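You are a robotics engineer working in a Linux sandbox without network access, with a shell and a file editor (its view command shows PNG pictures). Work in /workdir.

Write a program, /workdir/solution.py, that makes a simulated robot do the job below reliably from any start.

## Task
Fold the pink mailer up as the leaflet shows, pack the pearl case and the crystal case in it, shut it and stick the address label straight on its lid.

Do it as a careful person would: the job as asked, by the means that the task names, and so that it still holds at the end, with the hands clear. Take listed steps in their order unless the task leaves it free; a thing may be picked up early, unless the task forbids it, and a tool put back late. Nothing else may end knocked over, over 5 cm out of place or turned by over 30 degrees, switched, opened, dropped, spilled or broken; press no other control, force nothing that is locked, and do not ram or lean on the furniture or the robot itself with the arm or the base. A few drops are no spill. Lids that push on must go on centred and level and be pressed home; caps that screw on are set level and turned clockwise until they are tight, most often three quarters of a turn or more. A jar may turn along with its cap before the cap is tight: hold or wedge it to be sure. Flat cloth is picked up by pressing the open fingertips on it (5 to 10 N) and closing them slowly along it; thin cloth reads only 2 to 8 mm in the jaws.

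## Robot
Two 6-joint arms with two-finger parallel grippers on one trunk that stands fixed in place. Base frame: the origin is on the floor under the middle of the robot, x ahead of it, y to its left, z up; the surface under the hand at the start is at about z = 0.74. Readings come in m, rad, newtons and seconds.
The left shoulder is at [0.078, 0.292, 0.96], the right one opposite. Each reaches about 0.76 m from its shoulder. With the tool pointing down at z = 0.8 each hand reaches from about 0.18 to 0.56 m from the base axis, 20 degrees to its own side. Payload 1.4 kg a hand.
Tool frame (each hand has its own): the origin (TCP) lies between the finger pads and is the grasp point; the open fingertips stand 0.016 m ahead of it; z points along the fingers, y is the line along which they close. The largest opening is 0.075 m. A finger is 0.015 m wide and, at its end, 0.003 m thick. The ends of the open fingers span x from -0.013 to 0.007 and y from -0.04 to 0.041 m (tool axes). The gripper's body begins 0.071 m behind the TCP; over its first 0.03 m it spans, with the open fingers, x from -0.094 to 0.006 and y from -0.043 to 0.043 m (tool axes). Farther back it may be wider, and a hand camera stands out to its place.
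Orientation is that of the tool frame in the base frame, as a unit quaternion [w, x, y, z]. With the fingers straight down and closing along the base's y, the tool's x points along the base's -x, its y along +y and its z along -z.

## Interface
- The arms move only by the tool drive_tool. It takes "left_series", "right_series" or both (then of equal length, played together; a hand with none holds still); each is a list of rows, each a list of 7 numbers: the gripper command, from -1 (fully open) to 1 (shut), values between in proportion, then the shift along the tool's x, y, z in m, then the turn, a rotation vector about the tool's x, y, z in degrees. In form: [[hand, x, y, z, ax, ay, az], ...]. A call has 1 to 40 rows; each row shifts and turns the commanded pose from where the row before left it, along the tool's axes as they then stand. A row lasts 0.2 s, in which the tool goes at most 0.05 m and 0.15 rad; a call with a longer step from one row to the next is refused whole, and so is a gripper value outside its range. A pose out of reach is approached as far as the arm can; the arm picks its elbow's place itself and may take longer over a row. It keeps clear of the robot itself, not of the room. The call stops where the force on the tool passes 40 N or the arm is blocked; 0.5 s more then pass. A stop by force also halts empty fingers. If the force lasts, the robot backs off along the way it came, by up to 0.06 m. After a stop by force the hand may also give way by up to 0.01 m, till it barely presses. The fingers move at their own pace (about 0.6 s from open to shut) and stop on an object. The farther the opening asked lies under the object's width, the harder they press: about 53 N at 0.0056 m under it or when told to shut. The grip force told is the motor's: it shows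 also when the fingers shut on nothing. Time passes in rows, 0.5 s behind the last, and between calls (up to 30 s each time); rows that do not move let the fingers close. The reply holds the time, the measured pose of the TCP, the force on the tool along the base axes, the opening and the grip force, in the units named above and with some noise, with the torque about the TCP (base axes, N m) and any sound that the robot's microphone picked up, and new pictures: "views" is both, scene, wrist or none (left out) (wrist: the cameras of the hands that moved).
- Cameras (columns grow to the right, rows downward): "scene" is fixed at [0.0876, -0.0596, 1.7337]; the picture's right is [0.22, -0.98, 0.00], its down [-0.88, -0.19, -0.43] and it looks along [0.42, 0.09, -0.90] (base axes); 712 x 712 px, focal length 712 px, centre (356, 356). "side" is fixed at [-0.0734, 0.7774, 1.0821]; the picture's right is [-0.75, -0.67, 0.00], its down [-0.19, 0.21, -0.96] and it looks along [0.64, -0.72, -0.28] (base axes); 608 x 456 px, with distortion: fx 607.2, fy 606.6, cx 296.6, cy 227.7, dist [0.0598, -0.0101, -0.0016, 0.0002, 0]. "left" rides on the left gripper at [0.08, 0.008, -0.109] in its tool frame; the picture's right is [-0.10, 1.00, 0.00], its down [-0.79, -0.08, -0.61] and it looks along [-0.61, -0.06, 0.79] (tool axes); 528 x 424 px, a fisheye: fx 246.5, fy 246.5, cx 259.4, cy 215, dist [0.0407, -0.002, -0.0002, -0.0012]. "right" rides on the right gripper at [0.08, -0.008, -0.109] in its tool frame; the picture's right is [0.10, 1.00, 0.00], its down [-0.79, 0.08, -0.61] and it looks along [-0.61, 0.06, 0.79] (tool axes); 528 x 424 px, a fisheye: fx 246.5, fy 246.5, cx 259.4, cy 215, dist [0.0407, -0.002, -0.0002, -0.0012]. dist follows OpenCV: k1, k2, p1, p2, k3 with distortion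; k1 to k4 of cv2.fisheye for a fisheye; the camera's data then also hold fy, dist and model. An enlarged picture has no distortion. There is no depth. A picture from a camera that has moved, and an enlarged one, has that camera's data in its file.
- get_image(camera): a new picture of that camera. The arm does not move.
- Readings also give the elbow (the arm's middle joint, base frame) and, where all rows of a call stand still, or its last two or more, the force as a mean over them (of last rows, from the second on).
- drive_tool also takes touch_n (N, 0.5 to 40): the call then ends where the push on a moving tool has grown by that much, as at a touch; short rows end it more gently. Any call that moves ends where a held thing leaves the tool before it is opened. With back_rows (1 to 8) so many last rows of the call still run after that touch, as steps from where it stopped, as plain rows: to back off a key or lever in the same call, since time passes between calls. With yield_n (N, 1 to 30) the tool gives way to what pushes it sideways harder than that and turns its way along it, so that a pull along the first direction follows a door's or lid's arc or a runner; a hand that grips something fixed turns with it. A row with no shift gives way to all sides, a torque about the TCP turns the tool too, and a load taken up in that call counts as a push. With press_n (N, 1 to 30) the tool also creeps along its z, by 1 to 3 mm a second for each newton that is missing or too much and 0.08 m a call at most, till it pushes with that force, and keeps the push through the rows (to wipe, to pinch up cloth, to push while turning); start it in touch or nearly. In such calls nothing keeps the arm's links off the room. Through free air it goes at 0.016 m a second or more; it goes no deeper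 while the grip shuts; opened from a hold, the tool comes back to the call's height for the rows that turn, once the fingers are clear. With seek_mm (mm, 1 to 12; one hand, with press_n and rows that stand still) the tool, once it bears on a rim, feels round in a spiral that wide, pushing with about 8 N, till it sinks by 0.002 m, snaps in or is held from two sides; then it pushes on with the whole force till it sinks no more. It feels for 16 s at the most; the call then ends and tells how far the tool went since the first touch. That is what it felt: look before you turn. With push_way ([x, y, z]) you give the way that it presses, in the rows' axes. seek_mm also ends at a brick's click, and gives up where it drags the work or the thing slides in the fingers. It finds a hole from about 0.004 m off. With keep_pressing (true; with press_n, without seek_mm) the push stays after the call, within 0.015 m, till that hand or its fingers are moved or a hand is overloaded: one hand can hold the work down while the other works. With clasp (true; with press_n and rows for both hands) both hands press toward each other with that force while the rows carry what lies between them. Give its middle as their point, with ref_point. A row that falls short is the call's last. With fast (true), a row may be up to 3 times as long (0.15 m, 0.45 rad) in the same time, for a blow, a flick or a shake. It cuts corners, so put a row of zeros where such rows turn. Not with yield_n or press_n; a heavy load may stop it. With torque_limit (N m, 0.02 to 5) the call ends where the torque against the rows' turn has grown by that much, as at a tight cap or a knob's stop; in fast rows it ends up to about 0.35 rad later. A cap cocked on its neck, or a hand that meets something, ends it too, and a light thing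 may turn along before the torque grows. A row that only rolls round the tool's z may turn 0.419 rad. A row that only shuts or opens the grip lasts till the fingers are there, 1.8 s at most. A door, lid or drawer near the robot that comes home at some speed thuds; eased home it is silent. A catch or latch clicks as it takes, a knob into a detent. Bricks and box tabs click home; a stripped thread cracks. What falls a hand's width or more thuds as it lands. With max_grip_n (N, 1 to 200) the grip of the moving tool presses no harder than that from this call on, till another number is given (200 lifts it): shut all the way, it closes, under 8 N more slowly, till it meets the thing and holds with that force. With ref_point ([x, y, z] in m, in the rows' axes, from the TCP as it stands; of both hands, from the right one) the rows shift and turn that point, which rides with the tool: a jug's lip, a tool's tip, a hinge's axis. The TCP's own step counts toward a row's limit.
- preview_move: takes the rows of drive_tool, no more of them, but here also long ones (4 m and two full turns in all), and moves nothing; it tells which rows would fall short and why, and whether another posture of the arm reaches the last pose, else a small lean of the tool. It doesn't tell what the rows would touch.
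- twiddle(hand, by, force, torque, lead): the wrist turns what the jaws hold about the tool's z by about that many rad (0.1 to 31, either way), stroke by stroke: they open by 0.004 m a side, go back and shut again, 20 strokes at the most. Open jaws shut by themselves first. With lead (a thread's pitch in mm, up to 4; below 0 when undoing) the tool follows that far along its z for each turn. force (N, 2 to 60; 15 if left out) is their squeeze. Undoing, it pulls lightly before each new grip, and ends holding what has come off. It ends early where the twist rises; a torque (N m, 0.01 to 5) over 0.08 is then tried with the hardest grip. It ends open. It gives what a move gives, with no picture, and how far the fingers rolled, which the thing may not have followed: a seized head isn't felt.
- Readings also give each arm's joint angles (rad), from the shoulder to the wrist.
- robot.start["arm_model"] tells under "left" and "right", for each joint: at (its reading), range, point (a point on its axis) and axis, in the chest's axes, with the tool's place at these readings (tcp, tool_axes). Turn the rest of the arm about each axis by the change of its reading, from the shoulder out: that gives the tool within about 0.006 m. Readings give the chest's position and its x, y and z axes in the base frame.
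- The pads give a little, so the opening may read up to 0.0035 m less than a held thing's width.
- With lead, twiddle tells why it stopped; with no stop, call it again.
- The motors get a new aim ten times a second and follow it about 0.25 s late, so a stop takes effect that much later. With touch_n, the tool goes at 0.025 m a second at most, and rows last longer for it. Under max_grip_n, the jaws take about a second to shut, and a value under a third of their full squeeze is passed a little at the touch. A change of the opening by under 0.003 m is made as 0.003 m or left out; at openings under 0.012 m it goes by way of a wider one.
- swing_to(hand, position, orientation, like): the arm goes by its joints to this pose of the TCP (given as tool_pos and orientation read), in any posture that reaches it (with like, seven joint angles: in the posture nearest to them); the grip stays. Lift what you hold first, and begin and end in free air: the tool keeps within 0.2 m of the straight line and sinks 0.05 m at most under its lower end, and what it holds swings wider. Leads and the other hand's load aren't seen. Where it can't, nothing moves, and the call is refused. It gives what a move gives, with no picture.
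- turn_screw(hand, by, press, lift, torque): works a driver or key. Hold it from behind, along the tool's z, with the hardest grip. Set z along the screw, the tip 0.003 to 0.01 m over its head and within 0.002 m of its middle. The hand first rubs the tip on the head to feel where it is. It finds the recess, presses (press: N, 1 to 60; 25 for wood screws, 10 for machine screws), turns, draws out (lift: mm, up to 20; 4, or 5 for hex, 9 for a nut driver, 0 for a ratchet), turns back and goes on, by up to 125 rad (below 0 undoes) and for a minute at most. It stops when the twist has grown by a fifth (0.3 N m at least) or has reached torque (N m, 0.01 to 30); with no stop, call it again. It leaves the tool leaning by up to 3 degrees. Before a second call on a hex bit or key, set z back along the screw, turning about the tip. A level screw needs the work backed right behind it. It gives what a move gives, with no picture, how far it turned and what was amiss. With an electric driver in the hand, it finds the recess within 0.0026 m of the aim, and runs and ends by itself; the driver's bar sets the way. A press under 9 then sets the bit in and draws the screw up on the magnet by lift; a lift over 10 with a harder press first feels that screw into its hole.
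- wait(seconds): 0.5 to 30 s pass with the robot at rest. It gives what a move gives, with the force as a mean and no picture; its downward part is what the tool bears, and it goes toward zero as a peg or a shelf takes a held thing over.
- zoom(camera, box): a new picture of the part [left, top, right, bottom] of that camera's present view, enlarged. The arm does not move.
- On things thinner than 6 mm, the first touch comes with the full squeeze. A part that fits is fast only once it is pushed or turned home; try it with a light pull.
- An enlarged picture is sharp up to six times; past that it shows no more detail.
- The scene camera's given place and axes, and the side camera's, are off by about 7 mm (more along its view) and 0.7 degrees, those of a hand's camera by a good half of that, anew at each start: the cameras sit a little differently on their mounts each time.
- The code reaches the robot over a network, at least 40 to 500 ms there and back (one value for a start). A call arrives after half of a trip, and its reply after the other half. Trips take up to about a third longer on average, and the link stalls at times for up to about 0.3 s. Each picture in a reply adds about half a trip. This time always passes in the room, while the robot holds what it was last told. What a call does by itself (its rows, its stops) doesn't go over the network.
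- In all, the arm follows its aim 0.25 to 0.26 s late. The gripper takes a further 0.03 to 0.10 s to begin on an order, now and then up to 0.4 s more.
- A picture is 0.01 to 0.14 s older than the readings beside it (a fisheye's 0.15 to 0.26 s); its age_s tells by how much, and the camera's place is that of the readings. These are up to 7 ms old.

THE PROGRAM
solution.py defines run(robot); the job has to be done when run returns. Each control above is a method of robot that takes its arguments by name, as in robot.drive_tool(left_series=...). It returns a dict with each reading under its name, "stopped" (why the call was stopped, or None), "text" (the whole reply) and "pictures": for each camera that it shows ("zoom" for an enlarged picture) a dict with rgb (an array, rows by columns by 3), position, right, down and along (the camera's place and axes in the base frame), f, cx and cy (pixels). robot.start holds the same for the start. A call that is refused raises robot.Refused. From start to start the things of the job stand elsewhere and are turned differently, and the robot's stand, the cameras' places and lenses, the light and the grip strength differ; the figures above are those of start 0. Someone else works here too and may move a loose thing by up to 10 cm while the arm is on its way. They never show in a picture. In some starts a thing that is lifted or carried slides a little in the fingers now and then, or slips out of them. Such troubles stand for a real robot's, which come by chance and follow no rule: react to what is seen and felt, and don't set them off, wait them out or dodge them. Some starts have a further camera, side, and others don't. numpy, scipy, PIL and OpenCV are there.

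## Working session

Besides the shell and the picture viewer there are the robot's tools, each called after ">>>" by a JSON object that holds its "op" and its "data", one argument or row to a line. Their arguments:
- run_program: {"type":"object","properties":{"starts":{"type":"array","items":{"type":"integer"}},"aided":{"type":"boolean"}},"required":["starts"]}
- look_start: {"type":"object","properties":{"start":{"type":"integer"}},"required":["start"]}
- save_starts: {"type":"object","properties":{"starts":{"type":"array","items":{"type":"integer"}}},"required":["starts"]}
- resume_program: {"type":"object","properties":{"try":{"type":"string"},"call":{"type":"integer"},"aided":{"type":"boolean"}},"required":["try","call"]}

Start 0 reads:
time: 0.0
left_tool_pos: [0.2847, 0.1752, 1.0251]
left_orientation: [0.0, 0.002, 1.0, 0.001]
left_ft_force: [0.5, 0.7, 0.4]
left_wrist_torque: [0.0, 0.03, -0.01]
left_finger_gap: 0.075
left_grasp_force: 0.0
left_joint angles: [0.436, 0.106, 0.0, 1.534, 1.503, 1.573, 0.433]
left_elbow: [0.103, 0.2799, 1.223]
right_tool_pos: [0.3258, -0.0786, 0.9558]
right_orientation: [0.003, -0.001, 1.0, 0.001]
right_ft_force: [1.4, -0.5, 0.8]
right_wrist_torque: [-0.02, -0.02, -0.03]
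right_finger_gap: 0.075
right_grasp_force: 0.1
right_joint angles: [0.621, 0.419, 0.0, 1.412, 1.306, 1.573, 0.62]
right_elbow: [0.163, -0.226, 1.2011]
chest position: [-0.0001, -0.0, 0.96]
chest axes: [[1.0, -0.0002, 0.0], [0.0002, 1.0, 0.0], [0.0, 0.0, 1.0]]
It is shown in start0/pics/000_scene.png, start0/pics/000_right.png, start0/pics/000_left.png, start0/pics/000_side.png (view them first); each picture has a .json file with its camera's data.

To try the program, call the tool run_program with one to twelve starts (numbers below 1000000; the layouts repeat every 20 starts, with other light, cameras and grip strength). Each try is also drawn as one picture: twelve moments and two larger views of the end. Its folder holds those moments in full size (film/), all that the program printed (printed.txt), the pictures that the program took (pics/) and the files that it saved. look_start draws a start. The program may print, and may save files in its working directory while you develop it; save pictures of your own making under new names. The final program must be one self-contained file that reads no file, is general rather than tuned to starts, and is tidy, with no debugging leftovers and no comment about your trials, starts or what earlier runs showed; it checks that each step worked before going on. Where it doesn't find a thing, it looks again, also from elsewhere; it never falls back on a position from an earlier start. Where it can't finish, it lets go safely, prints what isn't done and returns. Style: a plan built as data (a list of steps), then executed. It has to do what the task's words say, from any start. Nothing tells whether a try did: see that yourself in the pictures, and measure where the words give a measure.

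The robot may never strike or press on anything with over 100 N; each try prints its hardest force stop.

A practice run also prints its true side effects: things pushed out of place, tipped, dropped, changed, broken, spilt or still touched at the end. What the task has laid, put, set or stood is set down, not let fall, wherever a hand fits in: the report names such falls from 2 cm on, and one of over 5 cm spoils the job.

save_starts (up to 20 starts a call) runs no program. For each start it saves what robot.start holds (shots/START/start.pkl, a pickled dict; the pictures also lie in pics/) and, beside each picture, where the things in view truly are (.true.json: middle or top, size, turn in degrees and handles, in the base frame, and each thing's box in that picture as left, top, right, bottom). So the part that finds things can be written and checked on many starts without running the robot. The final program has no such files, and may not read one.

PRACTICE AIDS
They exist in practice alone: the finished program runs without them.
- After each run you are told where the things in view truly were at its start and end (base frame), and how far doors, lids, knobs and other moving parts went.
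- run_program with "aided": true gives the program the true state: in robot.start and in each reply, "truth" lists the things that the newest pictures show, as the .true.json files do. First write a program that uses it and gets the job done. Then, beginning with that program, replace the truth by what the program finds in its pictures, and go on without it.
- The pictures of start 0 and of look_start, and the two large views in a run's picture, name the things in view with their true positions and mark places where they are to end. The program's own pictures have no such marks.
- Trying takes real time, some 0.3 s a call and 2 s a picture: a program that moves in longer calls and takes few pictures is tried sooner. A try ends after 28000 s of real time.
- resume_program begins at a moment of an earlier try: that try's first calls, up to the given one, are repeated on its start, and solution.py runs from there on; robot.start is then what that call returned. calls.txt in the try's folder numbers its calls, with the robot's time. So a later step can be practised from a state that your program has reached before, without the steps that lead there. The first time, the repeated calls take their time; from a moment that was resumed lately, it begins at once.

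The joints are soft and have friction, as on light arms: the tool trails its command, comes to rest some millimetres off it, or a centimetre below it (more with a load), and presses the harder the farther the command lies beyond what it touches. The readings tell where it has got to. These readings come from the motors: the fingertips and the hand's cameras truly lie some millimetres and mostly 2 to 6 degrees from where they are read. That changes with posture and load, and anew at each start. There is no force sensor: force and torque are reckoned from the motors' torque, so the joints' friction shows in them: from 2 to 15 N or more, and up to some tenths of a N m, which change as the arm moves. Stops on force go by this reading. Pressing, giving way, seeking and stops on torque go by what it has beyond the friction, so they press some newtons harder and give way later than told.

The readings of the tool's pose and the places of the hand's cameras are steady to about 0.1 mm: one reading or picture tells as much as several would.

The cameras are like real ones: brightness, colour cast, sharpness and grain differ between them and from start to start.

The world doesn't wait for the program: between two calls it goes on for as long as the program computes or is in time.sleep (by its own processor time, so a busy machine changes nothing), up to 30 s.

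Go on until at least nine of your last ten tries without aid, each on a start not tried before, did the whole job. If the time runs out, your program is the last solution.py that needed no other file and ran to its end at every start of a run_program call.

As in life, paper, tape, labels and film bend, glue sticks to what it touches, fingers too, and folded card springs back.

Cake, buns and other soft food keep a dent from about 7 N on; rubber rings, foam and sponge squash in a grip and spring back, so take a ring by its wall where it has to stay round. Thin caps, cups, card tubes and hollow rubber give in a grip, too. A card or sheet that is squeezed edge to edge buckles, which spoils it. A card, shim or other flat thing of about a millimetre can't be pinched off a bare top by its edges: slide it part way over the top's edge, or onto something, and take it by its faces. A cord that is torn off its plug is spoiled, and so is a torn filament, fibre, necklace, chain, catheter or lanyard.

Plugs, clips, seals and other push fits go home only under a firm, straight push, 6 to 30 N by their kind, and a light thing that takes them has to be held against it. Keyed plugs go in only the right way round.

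```bash
cd /workdir; ls -laR . | head -60; cat start0/pics/*.json; nproc; free -g
```

```text
.:
total 16
drwxr-xr-x  4 agent agent 4096 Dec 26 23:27 .
drwxr-xr-x 22 root  root  4096 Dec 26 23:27 ..
drwxr-xr-x  2 agent agent 4096 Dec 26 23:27 pics
drwxr-xr-x  3 agent agent 4096 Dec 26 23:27 start0

./pics:
total 8
drwxr-xr-x 2 agent agent 4096 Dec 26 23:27 .
drwxr-xr-x 4 agent agent 4096 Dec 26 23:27 ..

./start0:
total 12
drwxr-xr-x 3 agent agent 4096 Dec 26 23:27 .
drwxr-xr-x 4 agent agent 4096 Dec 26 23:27 ..
drwxr-xr-x 2 agent agent 4096 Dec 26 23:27 pics

./start0/pics:
total 1704
drwxr-xr-x 2 agent agent   4096 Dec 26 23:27 .
drwxr-xr-x 3 agent agent   4096 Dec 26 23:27 ..
-rw-r--r-- 1 agent agent    273 Jan  1  1970 000_left.json
-rw-r--r-- 1 agent agent 292763 Jan  1  1970 000_left.png
-rw-r--r-- 1 agent agent    276 Jan  1  1970 000_right.json
-rw-r--r-- 1 agent agent 359001 Jan  1  1970 000_right.png
-rw-r--r-- 1 agent agent    198 Jan  1  1970 000_scene.json
-rw-r--r-- 1 agent agent 706076 Jan  1  1970 000_scene.png
-rw-r--r-- 1 agent agent    277 Jan  1  1970 000_side.json
-rw-r--r-- 1 agent agent 353582 Jan  1  1970 000_side.png
{"position": [0.205, 0.1828, 1.1345], "right": [0.1009, 0.9949, 0.0021], "down": [0.7874, -0.0812, 0.6111], "along": [0.6082, -0.06, -0.7916], "f": 246.5, "cx": 259.4, "cy": 215.0, "fy": 246.5, "dist": [0.0407, -0.002, -0.0002, -0.0012], "model": "fisheye", "age_s": 0.198}{"position": [0.2451, -0.0868, 1.0652], "right": [-0.0986, 0.9951, 0.0016], "down": [0.7841, 0.0768, 0.6158], "along": [0.6127, 0.0619, -0.7878], "f": 246.5, "cx": 259.4, "cy": 215.0, "fy": 246.5, "dist": [0.0407, -0.002, -0.0002, -0.0012], "model": "fisheye", "age_s": 0.184}{"position": [0.0876, -0.0596, 1.7337], "right": [0.216, -0.9764, 0.0], "down": [-0.8799, -0.1947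, -0.4336], "along": [0.4233, 0.0937, -0.9011], "f": 711.8, "cx": 356.0, "cy": 356.0, "age_s": 0.084}{"position": [-0.0734, 0.7774, 1.0821], "right": [-0.7467, -0.6652, 0.0], "down": [-0.1882, 0.2113, -0.9591], "along": [0.638, -0.7162, -0.283], "f": 607.2, "cx": 296.6, "cy": 227.7, "fy": 606.6, "dist": [0.0598, -0.0101, -0.0016, 0.0002, 0], "model": "radial", "age_s": 0.078}2
               total        used        free      shared  buff/cache   available
Mem:               3           0           3           0           0           3
Swap:              0           0           0
```

View /workdir/start0/pics/000_scene.png

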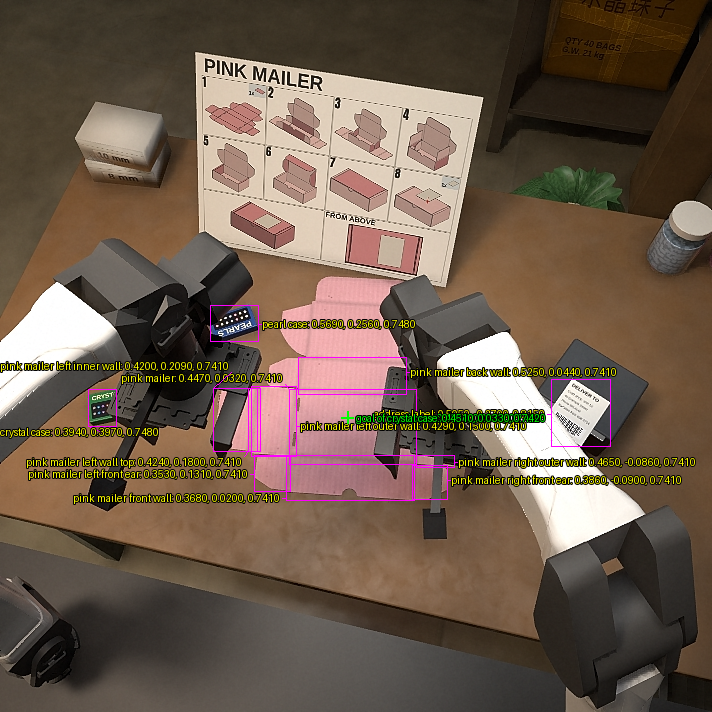

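View /workdir/start0/pics/000_side.png

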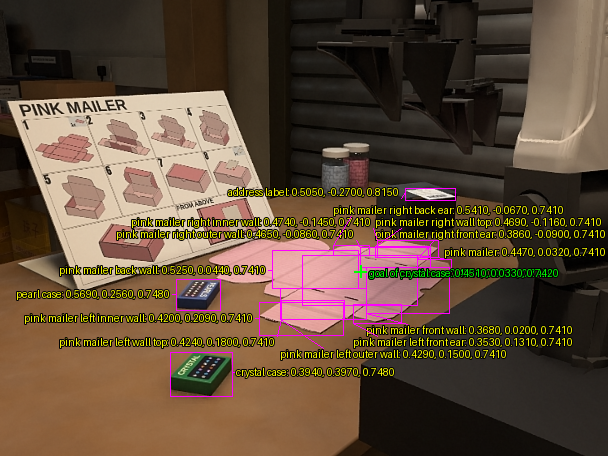

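View /workdir/start0/pics/000_left.png

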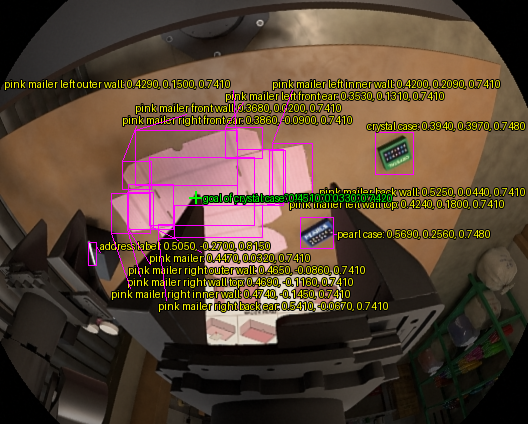

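View /workdir/start0/pics/000_right.png

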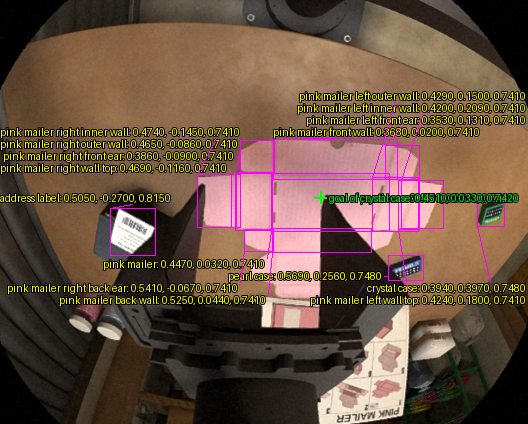

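>>> {"op": "save_starts", "data": {
  "starts": [0,1,2,3,4,5,6,7,8,9,10,11,12,13,14,15,16,17,18,19]
}}

```text
shots/0: start.pkl, pics/000_scene.true.json, pics/000_right.true.json, pics/000_left.true.json, pics/000_side.true.json
shots/1: start.pkl, pics/000_scene.true.json, pics/000_right.true.json, pics/000_left.true.json, pics/000_side.true.json
shots/2: start.pkl, pics/000_scene.true.json, pics/000_right.true.json, pics/000_left.true.json, pics/000_side.true.json
shots/3: start.pkl, pics/000_scene.true.json, pics/000_right.true.json, pics/000_left.true.json, pics/000_side.true.json
shots/4: start.pkl, pics/000_scene.true.json, pics/000_right.true.json, pics/000_left.true.json, pics/000_side.true.json
shots/5: start.pkl, pics/000_scene.true.json, pics/000_right.true.json, pics/000_left.true.json, pics/000_side.true.json
shots/6: start.pkl, pics/000_scene.true.json, pics/000_right.true.json, pics/000_left.true.json, pics/000_side.true.json
shots/7: start.pkl, pics/000_scene.true.json, pics/000_right.true.json, pics/000_left.true.json, pics/000_side.true.json
shots/8: start.pkl, pics/000_scene.true.json, pics/000_right.true.json, pics/000_left.true.json, pics/000_side.true.json
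shots/9: start.pkl, pics/000_scene.true.json, pics/000_right.true.json, pics/000_left.true.json, pics/000_side.true.json
shots/10: start.pkl, pics/000_scene.true.json, pics/000_right.true.json, pics/000_left.true.json, pics/000_side.true.json
shots/11: start.pkl, pics/000_scene.true.json, pics/000_right.true.json, pics/000_left.true.json, pics/000_side.true.json
shots/12: start.pkl, pics/000_scene.true.json, pics/000_right.true.json, pics/000_left.true.json, pics/000_side.true.json
shots/13: start.pkl, pics/000_scene.true.json, pics/000_right.true.json, pics/000_left.true.json, pics/000_side.true.json
shots/14: start.pkl, pics/000_scene.true.json, pics/000_right.true.json, pics/000_left.true.json, pics/000_side.true.json
shots/15: start.pkl, pics/000_scene.true.json, pics/000_right.true.json, pics/000_left.true.json, pics/000_side.true.json
shots/16: start.pkl, pics/000_scene.true.json, pics/000_right.true.json, pics/000_left.true.json, pics/000_side.true.json
shots/17: start.pkl, pics/000_scene.true.json, pics/000_right.true.json, pics/000_left.true.json, pics/000_side.true.json
shots/18: start.pkl, pics/000_scene.true.json, pics/000_right.true.json, pics/000_left.true.json, pics/000_side.true.json
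shots/19: start.pkl, pics/000_scene.true.json, pics/000_right.true.json, pics/000_left.true.json, pics/000_side.true.json
```

```bash
cd /workdir; ls -R shots | head -40; python3 -V; pip list 2>/dev/null
```

```text
shots:
0
1
10
11
12
13
14
15
16
17
18
19
2
3
4
5
6
7
8
9

shots/0:
pics
start.pkl

shots/0/pics:
000_left.json
000_left.png
000_left.true.json
000_right.json
000_right.png
000_right.true.json
000_scene.json
000_scene.png
000_scene.true.json
000_side.json
000_side.png
000_side.true.json

Python 3.13.15
```

```bash
cd /workdir; cat shots/0/pics/000_scene.true.json; echo; python3 -c "
import pickle
s=pickle.load(open('shots/0/start.pkl','rb'))
for k,v in s.items():
    if k=='pictures':
        for c,p in v.items(): print(c,{a:(b.shape if a=='rgb' else b) for a,b in p.items()})
    else: print(k,':',v)
"; python3 -c "
import numpy, scipy, cv2, PIL; print(numpy.__version__, scipy.__version__, cv2.__version__, PIL.__version__)
import importlib
for m in ['matplotlib','mujoco','skimage','sklearn','numba','torch']:
    try: importlib.import_module(m); print(m,'ok')
    except Exception as e: print(m,'no')
"; which gcc g++ cc
```

```text
{"time_s": 0.0, "things": [{"name": "pink mailer", "centre": [0.447, 0.032, 0.741], "size": [0.184, 0.104, 0.002], "yaw": -81.0, "tilt": 0, "foot_top_z": [0.74, 0.742], "box": [289, 389, 416, 464]}, {"name": "pearl case", "centre": [0.569, 0.256, 0.748], "size": [0.07, 0.042, 0.016], "yaw": 124.0, "tilt": 0, "foot_top_z": [0.74, 0.756], "box": [210, 305, 258, 341]}, {"name": "pink mailer inside", "top": [0.451, 0.033, 0.742], "size": [0.142, 0.078], "yaw": -81.0}, {"name": "crystal case", "centre": [0.394, 0.397, 0.748], "size": [0.056, 0.046, 0.016], "yaw": -64.0, "tilt": 0, "foot_top_z": [0.74, 0.756], "box": [88, 389, 116, 426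]}, {"name": "address label", "centre": [0.505, -0.27, 0.815], "size": [0.06, 0.08, 0.0], "yaw": -115.0, "tilt": 0, "foot_top_z": [0.815, 0.816], "box": [551, 379, 610, 446]}, {"name": "pink mailer right front ear", "centre": [0.386, -0.09, 0.741], "handles": [[0.393, -0.107, 0.741]], "moves": "turns", "axis": [-0.99, -0.15, 0.0], "pivot": [0.381, -0.068, 0.741], "now": -0.0, "shut_open": [90.0, 0.0], "box": [412, 465, 447, 499]}, {"name": "pink mailer front wall", "centre": [0.368, 0.02, 0.741], "moves": "turns", "axis": [-0.15, 0.99, 0.0], "pivot": [0.395, 0.024, 0.741], "now": 0.0, "shut_open": [90.0, 0.0], "box": [286, 455, 414, 500]}, {"name": "pink mailer right outer wall", "centre": [0.465, -0.086, 0.741], "moves": "turns", "axis": [-0.99, -0.15, 0.0], "pivot": [0.461, -0.059, 0.741], "now": -0.0, "shut_open": [90.0, 0.0], "box": [416, 455, 454, 467]}, {"name": "pink mailer right wall top", "centre": [0.469, -0.116, 0.741], "moves": "turns", "axis": [-0.99, -0.15, 0.0], "pivot": [0.469, -0.113, 0.741], "now": 0.0, "shut_open": [90.0, 0.0]}, {"name": "pink mailer right inner wall", "centre": [0.474, -0.145, 0.741], "handles": [[0.477, -0.164, 0.741]], "moves": "turns", "axis": [-0.99, -0.15, 0.0], "pivot": [0.47, -0.119, 0.741], "now": 0.0, "shut_open": [90.0, 0.0]}, {"name": "pink mailer left front ear", "centre": [0.353, 0.131, 0.741], "handles": [[0.354, 0.149, 0.741]], "moves": "turns", "axis": [0.99, 0.15, 0.0], "pivot": [0.354, 0.108, 0.741], "now": -0.0, "shut_open": [90.0, 0.0], "box": [254, 455, 290, 491]}, {"name": "pink mailer right back ear", "centre": [0.541, -0.067, 0.741], "handles": [[0.54, -0.085, 0.741]], "moves": "turns", "axis": [-0.99, -0.15, 0.0], "pivot": [0.539, -0.044, 0.741], "now": 0.0, "shut_open": [90.0, 0.0]}, {"name": "pink mailer left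 wall top", "centre": [0.424, 0.18, 0.741], "moves": "turns", "axis": [0.99, 0.15, 0.0], "pivot": [0.424, 0.177, 0.741], "now": 0.0, "shut_open": [90.0, 0.0], "box": [248, 388, 260, 451]}, {"name": "pink mailer left inner wall", "centre": [0.42, 0.209, 0.741], "handles": [[0.417, 0.228, 0.741]], "moves": "turns", "axis": [0.99, 0.15, 0.0], "pivot": [0.424, 0.183, 0.741], "now": 0.0, "shut_open": [90.0, 0.0], "box": [213, 388, 257, 451]}, {"name": "pink mailer back wall", "centre": [0.525, 0.044, 0.741], "moves": "turns", "axis": [0.15, -0.99, 0.0], "pivot": [0.498, 0.04, 0.741], "now": -0.0, "shut_open": [90.0, 0.0], "box": [298, 357, 406, 394]}, {"name": "pink mailer left outer wall", "centre": [0.429, 0.15, 0.741], "moves": "turns", "axis": [0.99, 0.15, 0.0], "pivot": [0.433, 0.123, 0.741], "now": -0.0, "shut_open": [90.0, 0.0], "box": [251, 386, 296, 456]}]}
stopped : None
text : time: 0.0
left_tool_pos: [0.2847, 0.1752, 1.0251]
left_orientation: [0.0, 0.002, 1.0, 0.001]
left_ft_force: [0.5, 0.7, 0.4]
left_wrist_torque: [0.0, 0.03, -0.01]
left_finger_gap: 0.075
left_grasp_force: 0.0
left_joint angles: [0.436, 0.106, 0.0, 1.534, 1.503, 1.573, 0.433]
left_elbow: [0.103, 0.2799, 1.223]
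right_tool_pos: [0.3258, -0.0786, 0.9558]
right_orientation: [0.003, -0.001, 1.0, 0.001]
right_ft_force: [1.4, -0.5, 0.8]
right_wrist_torque: [-0.02, -0.02, -0.03]
right_finger_gap: 0.075
right_grasp_force: 0.1
right_joint angles: [0.621, 0.419, 0.0, 1.412, 1.306, 1.573, 0.62]
right_elbow: [0.163, -0.226, 1.2011]
chest position: [-0.0001, -0.0, 0.96]
chest axes: [[1.0, -0.0002, 0.0], [0.0002, 1.0, 0.0], [0.0, 0.0, 1.0]]
time : 0.0
left_tool_pos : [0.2847, 0.1752, 1.0251]
left_orientation : [0.0, 0.002, 1.0, 0.001]
left_ft_force : [0.5, 0.7, 0.4]
left_wrist_torque : [0.0, 0.03, -0.01]
left_finger_gap : 0.075
left_grasp_force : 0.0
left_joint angles : [0.436, 0.106, 0.0, 1.534, 1.503, 1.573, 0.433]
left_elbow : [0.103, 0.2799, 1.223]
right_tool_pos : [0.3258, -0.0786, 0.9558]
right_orientation : [0.003, -0.001, 1.0, 0.001]
right_ft_force : [1.4, -0.5, 0.8]
right_wrist_torque : [-0.02, -0.02, -0.03]
right_finger_gap : 0.075
right_grasp_force : 0.1
right_joint angles : [0.621, 0.419, 0.0, 1.412, 1.306, 1.573, 0.62]
right_elbow : [0.163, -0.226, 1.2011]
chest position : [-0.0001, -0.0, 0.96]
chest axes : [[1.0, -0.0002, 0.0], [0.0002, 1.0, 0.0], [0.0, 0.0, 1.0]]
scene {'position': array([ 0.0876, -0.0596,  1.7337]), 'right': array([ 0.216 , -0.9764,  0.    ]), 'down': array([-0.8799, -0.1947, -0.4336]), 'along': array([ 0.4233,  0.0937, -0.9011]), 'f': 711.8, 'cx': 356.0, 'cy': 356.0, 'age_s': 0.084, 'rgb': (712, 712, 3)}
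right {'position': array([ 0.2451, -0.0868,  1.0652]), 'right': array([-0.0986,  0.9951,  0.0016]), 'down': array([0.7841, 0.0768, 0.6158]), 'along': array([ 0.6127,  0.0619, -0.7878]), 'f': 246.5, 'cx': 259.4, 'cy': 215.0, 'fy': 246.5, 'dist': array([ 0.0407, -0.002 , -0.0002, -0.0012]), 'model': 'fisheye', 'age_s': 0.184, 'rgb': (424, 528, 3)}
left {'position': array([0.205 , 0.1828, 1.1345]), 'right': array([0.1009, 0.9949, 0.0021]), 'down': array([ 0.7874, -0.0812,  0.6111]), 'along': array([ 0.6082, -0.06  , -0.7916]), 'f': 246.5, 'cx': 259.4, 'cy': 215.0, 'fy': 246.5, 'dist': array([ 0.0407, -0.002 , -0.0002, -0.0012]), 'model': 'fisheye', 'age_s': 0.198, 'rgb': (424, 528, 3)}
side {'position': array([-0.0734,  0.7774,  1.0821]), 'right': array([-0.7467, -0.6652,  0.    ]), 'down': array([-0.1882,  0.2113, -0.9591]), 'along': array([ 0.638 , -0.7162, -0.283 ]), 'f': 607.2, 'cx': 296.6, 'cy': 227.7, 'fy': 606.6, 'dist': array([ 0.0598, -0.0101, -0.0016,  0.0002,  0.    ]), 'model': 'radial', 'age_s': 0.078, 'rgb': (456, 608, 3)}
arm_model : {'left': {'at': [0.43686, 0.10577, 0.0, 1.5338, 1.50238, 1.57324, 0.43354], 'range': [[-2.58309, 3.01942], [-1.53589, 2.05949], [0.0, 0.0], [0.03491, 3.05433], [-1.53589, 1.53589], [0.03491, 3.10669], [-2.05949, 2.05949]], 'point': [[0.06, 0.3, -0.0409], [0.0781, 0.2915, 0.0], [0.0781, 0.2915, 0.0], [0.1034, 0.2797, 0.2625], [0.3286, 0.1746, 0.3056], [0.3643, 0.1579, 0.2315], [0.3286, 0.1747, 0.1963]], 'axis': [[0.0, 0.0, -1.0], [0.4231, 0.9061, 0.0], [0.0, 0.0, 0.0], [0.4231, 0.9061, 0.0], [0.4231, 0.9061, 0.0], [0.9061, -0.4231, -0.0004], [-0.0007, -0.0024, 1.0]], 'slides': [False, False, False, False, False, False, False], 'tcp': [0.2847, 0.1751, 0.0652], 'tool_axes': [[-1.0, 0.0033, -0.0007], [0.0033, 1.0, 0.0024], [0.0007, 0.0024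, -1.0]]}, 'right': {'at': [0.62186, 0.4187, 0.0, 1.41127, 1.30568, 1.57289, 0.62029], 'range': [[-2.58309, 3.01942], [-1.53589, 2.05949], [0.0, 0.0], [0.03491, 3.05433], [-1.53589, 1.53589], [0.03491, 3.10669], [-2.05949, 2.05949]], 'point': [[0.06, -0.3, -0.0409], [0.0762, -0.2883, 0.0], [0.0762, -0.2883, 0.0], [0.1635, -0.2258, 0.2412], [0.3685, -0.0789, 0.2364], [0.4009, -0.0556, 0.1626], [0.369, -0.0786, 0.1271]], 'axis': [[0.0, 0.0, 1.0], [-0.5826, 0.8128, 0.0], [0.0, 0.0, 0.0], [-0.5826, 0.8128, 0.0], [-0.5826, 0.8128, 0.0], [-0.8128, -0.5826, -0.006], [0.0061, 0.0019, -1.0]], 'slides': [False, False, False, False, False, False, False], 'tcp': [0.3258, -0.0784, -0.0042], 'tool_axes': [[-1.0, -0.0016, -0.0061], [-0.0017, 1.0, 0.0019], [0.0061, 0.0019, -1.0]]}}
2.3.5 1.16.1 4.12.0 12.3.0
matplotlib no
mujoco ok
skimage no
sklearn no
numba no
torch nowhich: no gcc in (/usr/local/sbin:/usr/local/bin:/usr/sbin:/usr/bin:/sbin:/bin)
which: no g++ in (/usr/local/sbin:/usr/local/bin:/usr/sbin:/usr/bin:/sbin:/bin)
which: no cc in (/usr/local/sbin:/usr/local/bin:/usr/sbin:/usr/bin:/sbin:/bin)
```

```bash
cd /workdir; mkdir -p view; python3 -c "
import mujoco; print(mujoco.__version__)
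import cv2, numpy as np
for k in range(0,20,4):
    ims=[cv2.imread(f'shots/{i}/pics/000_scene.png') for i in range(k,k+4)]
    print([im.shape for im in ims])
    ims=[cv2.resize(im,(712,712)) for im in ims]
    cv2.imwrite(f'view/sc{k}.png',np.vstack([np.hstack(ims[:2]),np.hstack(ims[2:])]))
"
python3 - <<'E'
import json,pickle,glob
for i in range(20):
    T={}
    for f in glob.glob(f'/workdir/shots/{i}/pics/*.true.json'):
        for t in json.load(open(f))['things']: T[t['name']]=t
    s=pickle.load(open(f'/workdir/shots/{i}/start.pkl','rb'))
    print(i,list(s['pictures']), s['chest position'])
    for n in T:
        if 'size' in T[n] and 'centre' in T[n]: print('   ',n,T[n]['centre'],T[n]['size'],T[n]['yaw'])
E
```

```text
3.10.0
[(712, 712, 3), (712, 712, 3), (712, 712, 3), (712, 712, 3)]
[(712, 712, 3), (712, 712, 3), (712, 712, 3), (712, 712, 3)]
[(712, 712, 3), (712, 712, 3), (712, 712, 3), (712, 712, 3)]
[(712, 712, 3), (712, 712, 3), (712, 712, 3), (712, 712, 3)]
[(712, 712, 3), (712, 712, 3), (712, 712, 3), (712, 712, 3)]
0 ['scene', 'right', 'left', 'side'] [-0.0001, -0.0, 0.96]
    pink mailer [0.447, 0.032, 0.741] [0.184, 0.104, 0.002] -81.0
    pearl case [0.569, 0.256, 0.748] [0.07, 0.042, 0.016] 124.0
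    crystal case [0.394, 0.397, 0.748] [0.056, 0.046, 0.016] -64.0
    address label [0.505, -0.27, 0.815] [0.06, 0.08, 0.0] -115.0
1 ['scene', 'right', 'left', 'side'] [0.0, 0.0001, 0.9601]
    pink mailer [0.361, -0.129, 0.741] [0.184, 0.104, 0.002] -109.0
    pearl case [0.492, 0.115, 0.748] [0.07, 0.042, 0.016] -180.0
    crystal case [0.619, 0.053, 0.748] [0.056, 0.046, 0.016] -18.0
    address label [0.53, -0.431, 0.815] [0.06, 0.08, 0.0] -93.0
2 ['scene', 'right', 'left', 'side'] [0.0003, 0.0, 0.9599]
    pink mailer [0.278, -0.149, 0.741] [0.184, 0.104, 0.002] -158.0
    pearl case [0.35, 0.066, 0.748] [0.07, 0.042, 0.016] -157.0
    crystal case [0.565, 0.102, 0.748] [0.056, 0.046, 0.016] -16.0
    address label [0.141, -0.522, 0.815] [0.06, 0.08, 0.0] -166.0
3 ['scene', 'right', 'left', 'side'] [-0.0, 0.0002, 0.96]
    pink mailer [0.367, 0.02, 0.741] [0.184, 0.104, 0.002] 134.0
    pearl case [0.463, 0.297, 0.748] [0.07, 0.042, 0.016] 81.0
    crystal case [0.331, 0.356, 0.748] [0.056, 0.046, 0.016] 149.0
    address label [0.522, -0.228, 0.815] [0.06, 0.08, 0.0] -98.0
4 ['scene', 'right', 'left', 'side'] [-0.0, -0.0001, 0.9599]
    pink mailer [0.337, 0.062, 0.741] [0.184, 0.104, 0.002] -176.0
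    pearl case [0.447, 0.237, 0.748] [0.07, 0.042, 0.016] -33.0
    crystal case [0.293, 0.25, 0.748] [0.056, 0.046, 0.016] -67.0
    address label [0.241, -0.32, 0.815] [0.06, 0.08, 0.0] -83.0
5 ['scene', 'right', 'left', 'side'] [-0.0001, 0.0, 0.9601]
    pink mailer [0.309, 0.01, 0.741] [0.184, 0.104, 0.002] -111.0
    pearl case [0.498, 0.19, 0.748] [0.07, 0.042, 0.016] -151.0
    crystal case [0.366, 0.315, 0.748] [0.056, 0.046, 0.016] 56.0
    address label [0.394, -0.329, 0.815] [0.06, 0.08, 0.0] -105.0
6 ['scene', 'right', 'left', 'side'] [0.0001, 0.0002, 0.96]
    pink mailer [0.317, -0.095, 0.741] [0.184, 0.104, 0.002] -2.0
    pearl case [0.557, 0.241, 0.748] [0.07, 0.042, 0.016] -165.0
    crystal case [0.273, 0.255, 0.748] [0.056, 0.046, 0.016] -124.0
    address label [0.536, -0.3, 0.815] [0.06, 0.08, 0.0] -114.0
7 ['scene', 'right', 'left', 'side'] [-0.0002, 0.0001, 0.9598]
    pink mailer [0.25, -0.116, 0.741] [0.184, 0.104, 0.002] -114.0
    pearl case [0.266, 0.149, 0.748] [0.07, 0.042, 0.016] -55.0
    crystal case [0.412, 0.093, 0.748] [0.056, 0.046, 0.016] -143.0
    address label [0.459, -0.461, 0.815] [0.06, 0.08, 0.0] -64.0
8 ['scene', 'right', 'left', 'side'] [-0.0, -0.0001, 0.96]
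    pink mailer [0.341, 0.09, 0.741] [0.184, 0.104, 0.002] -108.0
    pearl case [0.389, 0.361, 0.748] [0.07, 0.042, 0.016] -78.0
    crystal case [0.506, 0.306, 0.748] [0.056, 0.046, 0.016] 82.0
    address label [0.568, -0.261, 0.815] [0.06, 0.08, 0.0] -61.0
9 ['scene', 'right', 'left', 'side'] [0.0, -0.0001, 0.9599]
    pink mailer [0.276, 0.035, 0.741] [0.184, 0.104, 0.002] -88.0
    pearl case [0.256, 0.308, 0.748] [0.07, 0.042, 0.016] -136.0
    crystal case [0.437, 0.226, 0.748] [0.056, 0.046, 0.016] 108.0
    address label [0.314, -0.338, 0.815] [0.06, 0.08, 0.0] -90.0
10 ['scene', 'right', 'left', 'side'] [-0.0001, 0.0, 0.9601]
    pink mailer [0.218, -0.041, 0.741] [0.184, 0.104, 0.002] -108.0
    pearl case [0.41, 0.276, 0.748] [0.07, 0.042, 0.016] -79.0
    crystal case [0.423, 0.144, 0.748] [0.056, 0.046, 0.016] 33.0
    address label [0.294, -0.4, 0.815] [0.06, 0.08, 0.0] -73.0
11 ['scene', 'right', 'left', 'side'] [0.0002, 0.0, 0.96]
    pink mailer [0.295, 0.009, 0.741] [0.184, 0.104, 0.002] -109.0
    pearl case [0.511, 0.131, 0.748] [0.07, 0.042, 0.016] 86.0
    crystal case [0.341, 0.292, 0.748] [0.056, 0.046, 0.016] -116.0
    address label [0.338, -0.295, 0.815] [0.06, 0.08, 0.0] -78.0
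    label feeder [0.381, -0.286, 0.777] [0.12, 0.118, 0.075] -78.0
12 ['scene', 'right', 'left', 'side'] [0.0001, 0.0, 0.9602]
    pink mailer [0.276, -0.058, 0.741] [0.184, 0.104, 0.002] -56.0
    pearl case [0.292, 0.278, 0.748] [0.07, 0.042, 0.016] 12.0
    crystal case [0.473, 0.263, 0.748] [0.056, 0.046, 0.016] -92.0
    address label [0.37, -0.357, 0.815] [0.06, 0.08, 0.0] -61.0
13 ['scene', 'right', 'left', 'side'] [0.0, 0.0001, 0.9601]
    pink mailer [0.392, -0.028, 0.741] [0.184, 0.104, 0.002] -103.0
    pearl case [0.549, 0.177, 0.748] [0.07, 0.042, 0.016] 98.0
    crystal case [0.468, 0.246, 0.748] [0.056, 0.046, 0.016] 27.0
    address label [0.549, -0.457, 0.815] [0.06, 0.08, 0.0] -71.0
14 ['scene', 'right', 'left', 'side'] [0.0002, 0.0, 0.9601]
    pink mailer [0.403, 0.001, 0.741] [0.184, 0.104, 0.002] -108.0
    pearl case [0.424, 0.353, 0.748] [0.07, 0.042, 0.016] 36.0
    crystal case [0.66, 0.213, 0.748] [0.056, 0.046, 0.016] 15.0
    address label [0.436, -0.363, 0.815] [0.06, 0.08, 0.0] -103.0
15 ['scene', 'right', 'left', 'side'] [-0.0001, -0.0, 0.9599]
    pink mailer [0.354, 0.019, 0.741] [0.184, 0.104, 0.002] -81.0
    pearl case [0.572, 0.284, 0.748] [0.07, 0.042, 0.016] 77.0
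    crystal case [0.456, 0.288, 0.748] [0.056, 0.046, 0.016] 117.0
    address label [0.562, -0.215, 0.815] [0.06, 0.08, 0.0] -54.0
16 ['scene', 'right', 'left', 'side'] [0.0001, -0.0001, 0.9597]
    pink mailer [0.376, 0.03, 0.741] [0.184, 0.104, 0.002] -75.0
    pearl case [0.38, 0.303, 0.748] [0.07, 0.042, 0.016] -36.0
    crystal case [0.601, 0.286, 0.748] [0.056, 0.046, 0.016] -39.0
    address label [0.444, -0.391, 0.815] [0.06, 0.08, 0.0] -112.0
17 ['scene', 'right', 'left', 'side'] [-0.0, -0.0001, 0.9599]
    pink mailer [0.264, -0.122, 0.741] [0.184, 0.104, 0.002] -91.0
    pearl case [0.214, 0.246, 0.748] [0.07, 0.042, 0.016] 99.0
    crystal case [0.357, 0.294, 0.748] [0.056, 0.046, 0.016] 142.0
    address label [0.384, -0.335, 0.815] [0.06, 0.08, 0.0] -86.0
18 ['scene', 'right', 'left', 'side'] [0.0001, -0.0001, 0.9601]
    pink mailer [0.31, -0.054, 0.741] [0.184, 0.104, 0.002] -102.0
    pearl case [0.466, 0.116, 0.748] [0.07, 0.042, 0.016] -131.0
    crystal case [0.332, 0.282, 0.748] [0.056, 0.046, 0.016] 11.0
    address label [0.497, -0.24, 0.815] [0.06, 0.08, 0.0] -108.0
19 ['scene', 'right', 'left', 'side'] [0.0, 0.0, 0.9601]
    pink mailer [0.282, 0.052, 0.741] [0.184, 0.104, 0.002] -88.0
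    pearl case [0.351, 0.299, 0.748] [0.07, 0.042, 0.016] 116.0
    crystal case [0.533, 0.303, 0.748] [0.056, 0.046, 0.016] 60.0
    address label [0.447, -0.309, 0.815] [0.06, 0.08, 0.0] -88.0
```

View /workdir/view/sc0.png

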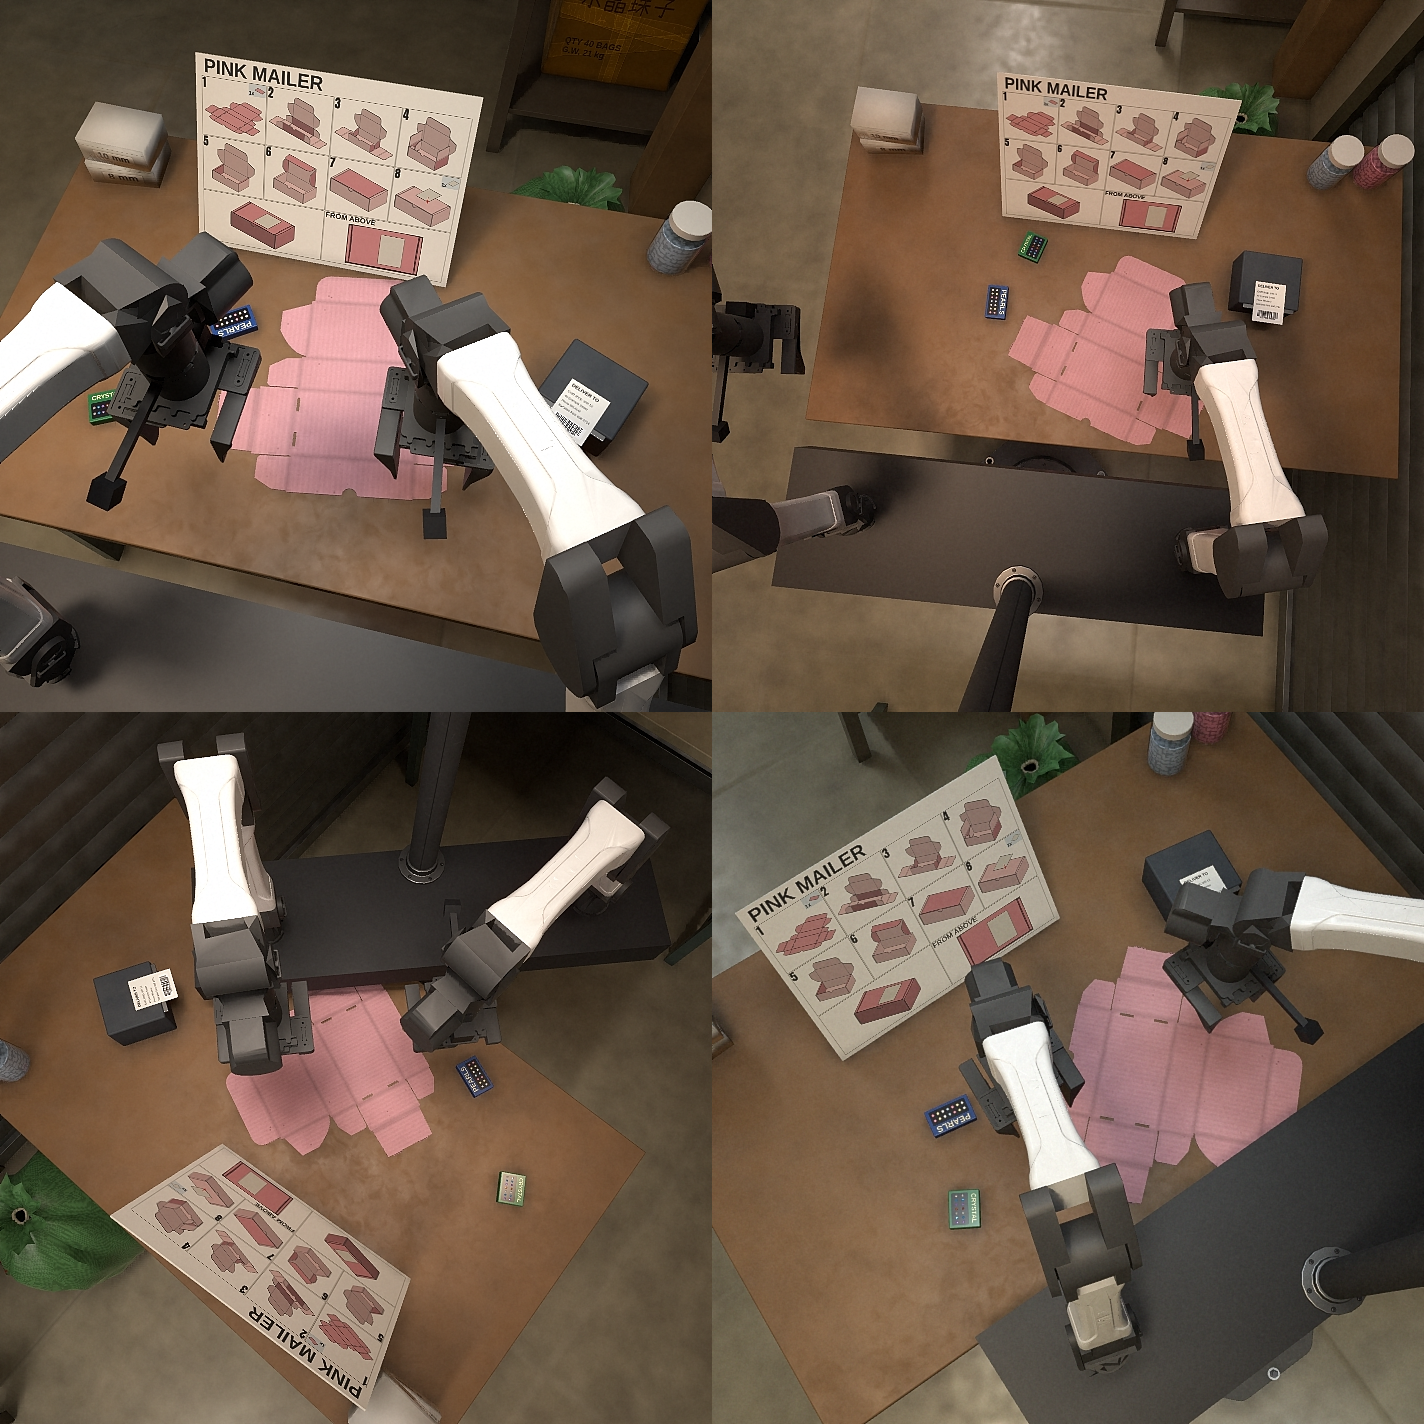

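View /workdir/view/sc4.png

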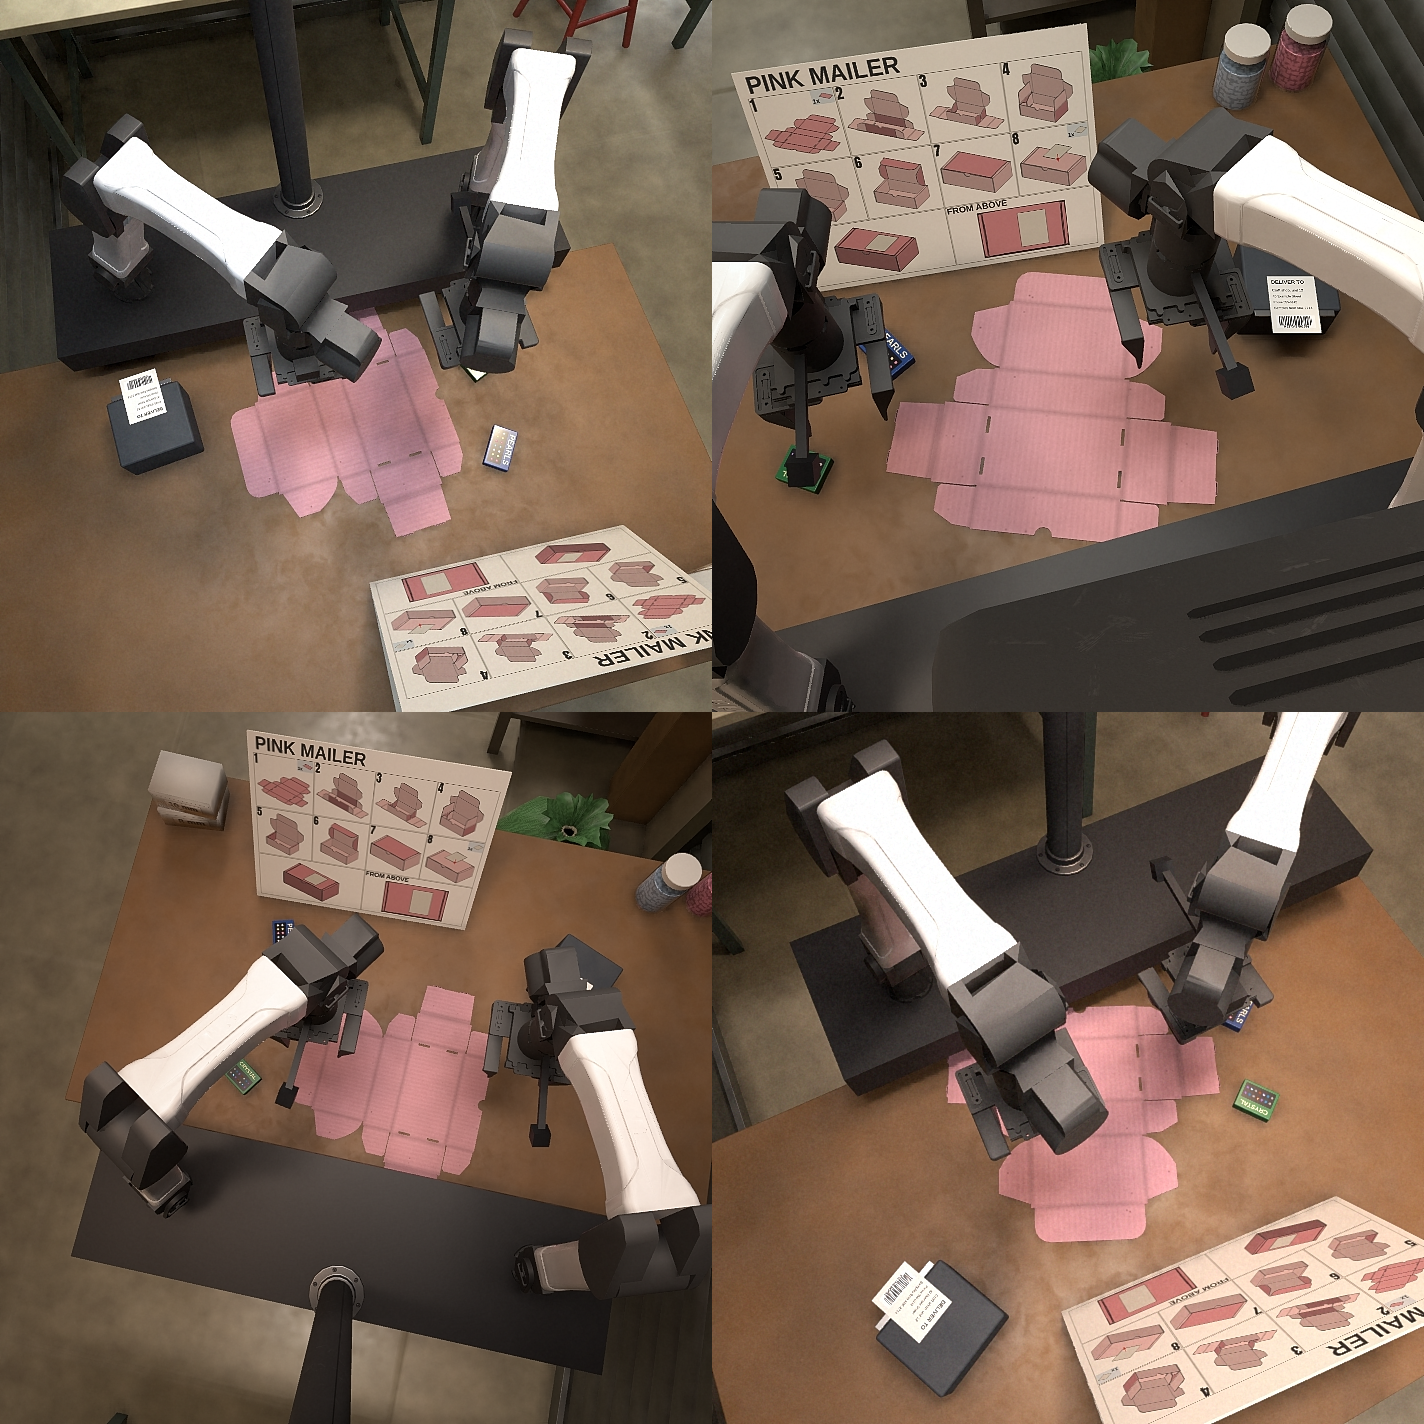

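View /workdir/view/sc8.png

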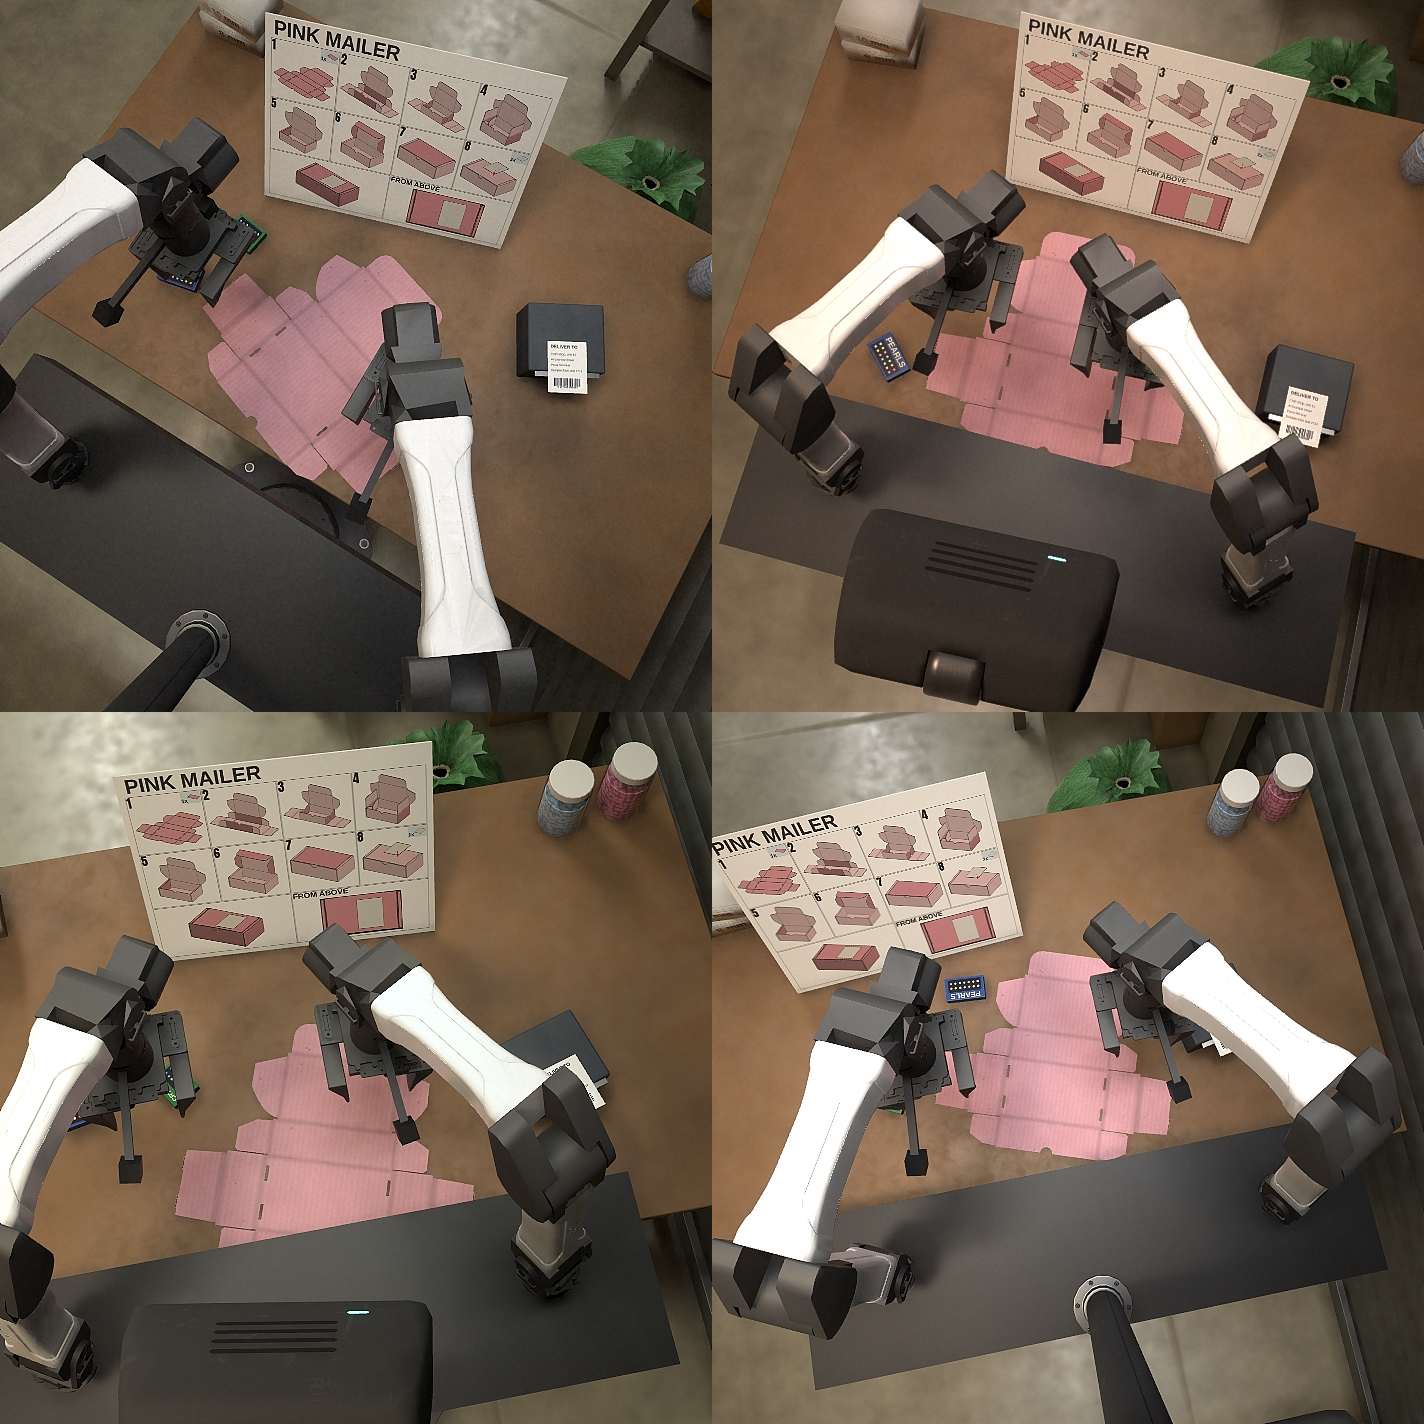

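```bash
cd /workdir; cat > solution.py <<'E'
import numpy as np, cv2
def run(robot):
    for n,box in enumerate([[195,65,345,215],[335,75,485,225],[195,140,345,290],[320,140,470,290],[195,70,275,150],[255,80,335,160],[320,90,400,170],[390,100,470,180],[195,125,275,205],[255,135,335,215],[320,150,400,230],[385,160,465,240]]):
        r=robot.zoom(camera='scene',box=box)
        p=r['pictures']['zoom']
        print({k:(v.shape if k=='rgb' else v) for k,v in p.items()})
    print(r['text'])
    print(robot.preview_move(left_series=[[-1,0,0.2,0,0,0,0]]))
    print(dir(robot))
E
```

```text
(no output)
```

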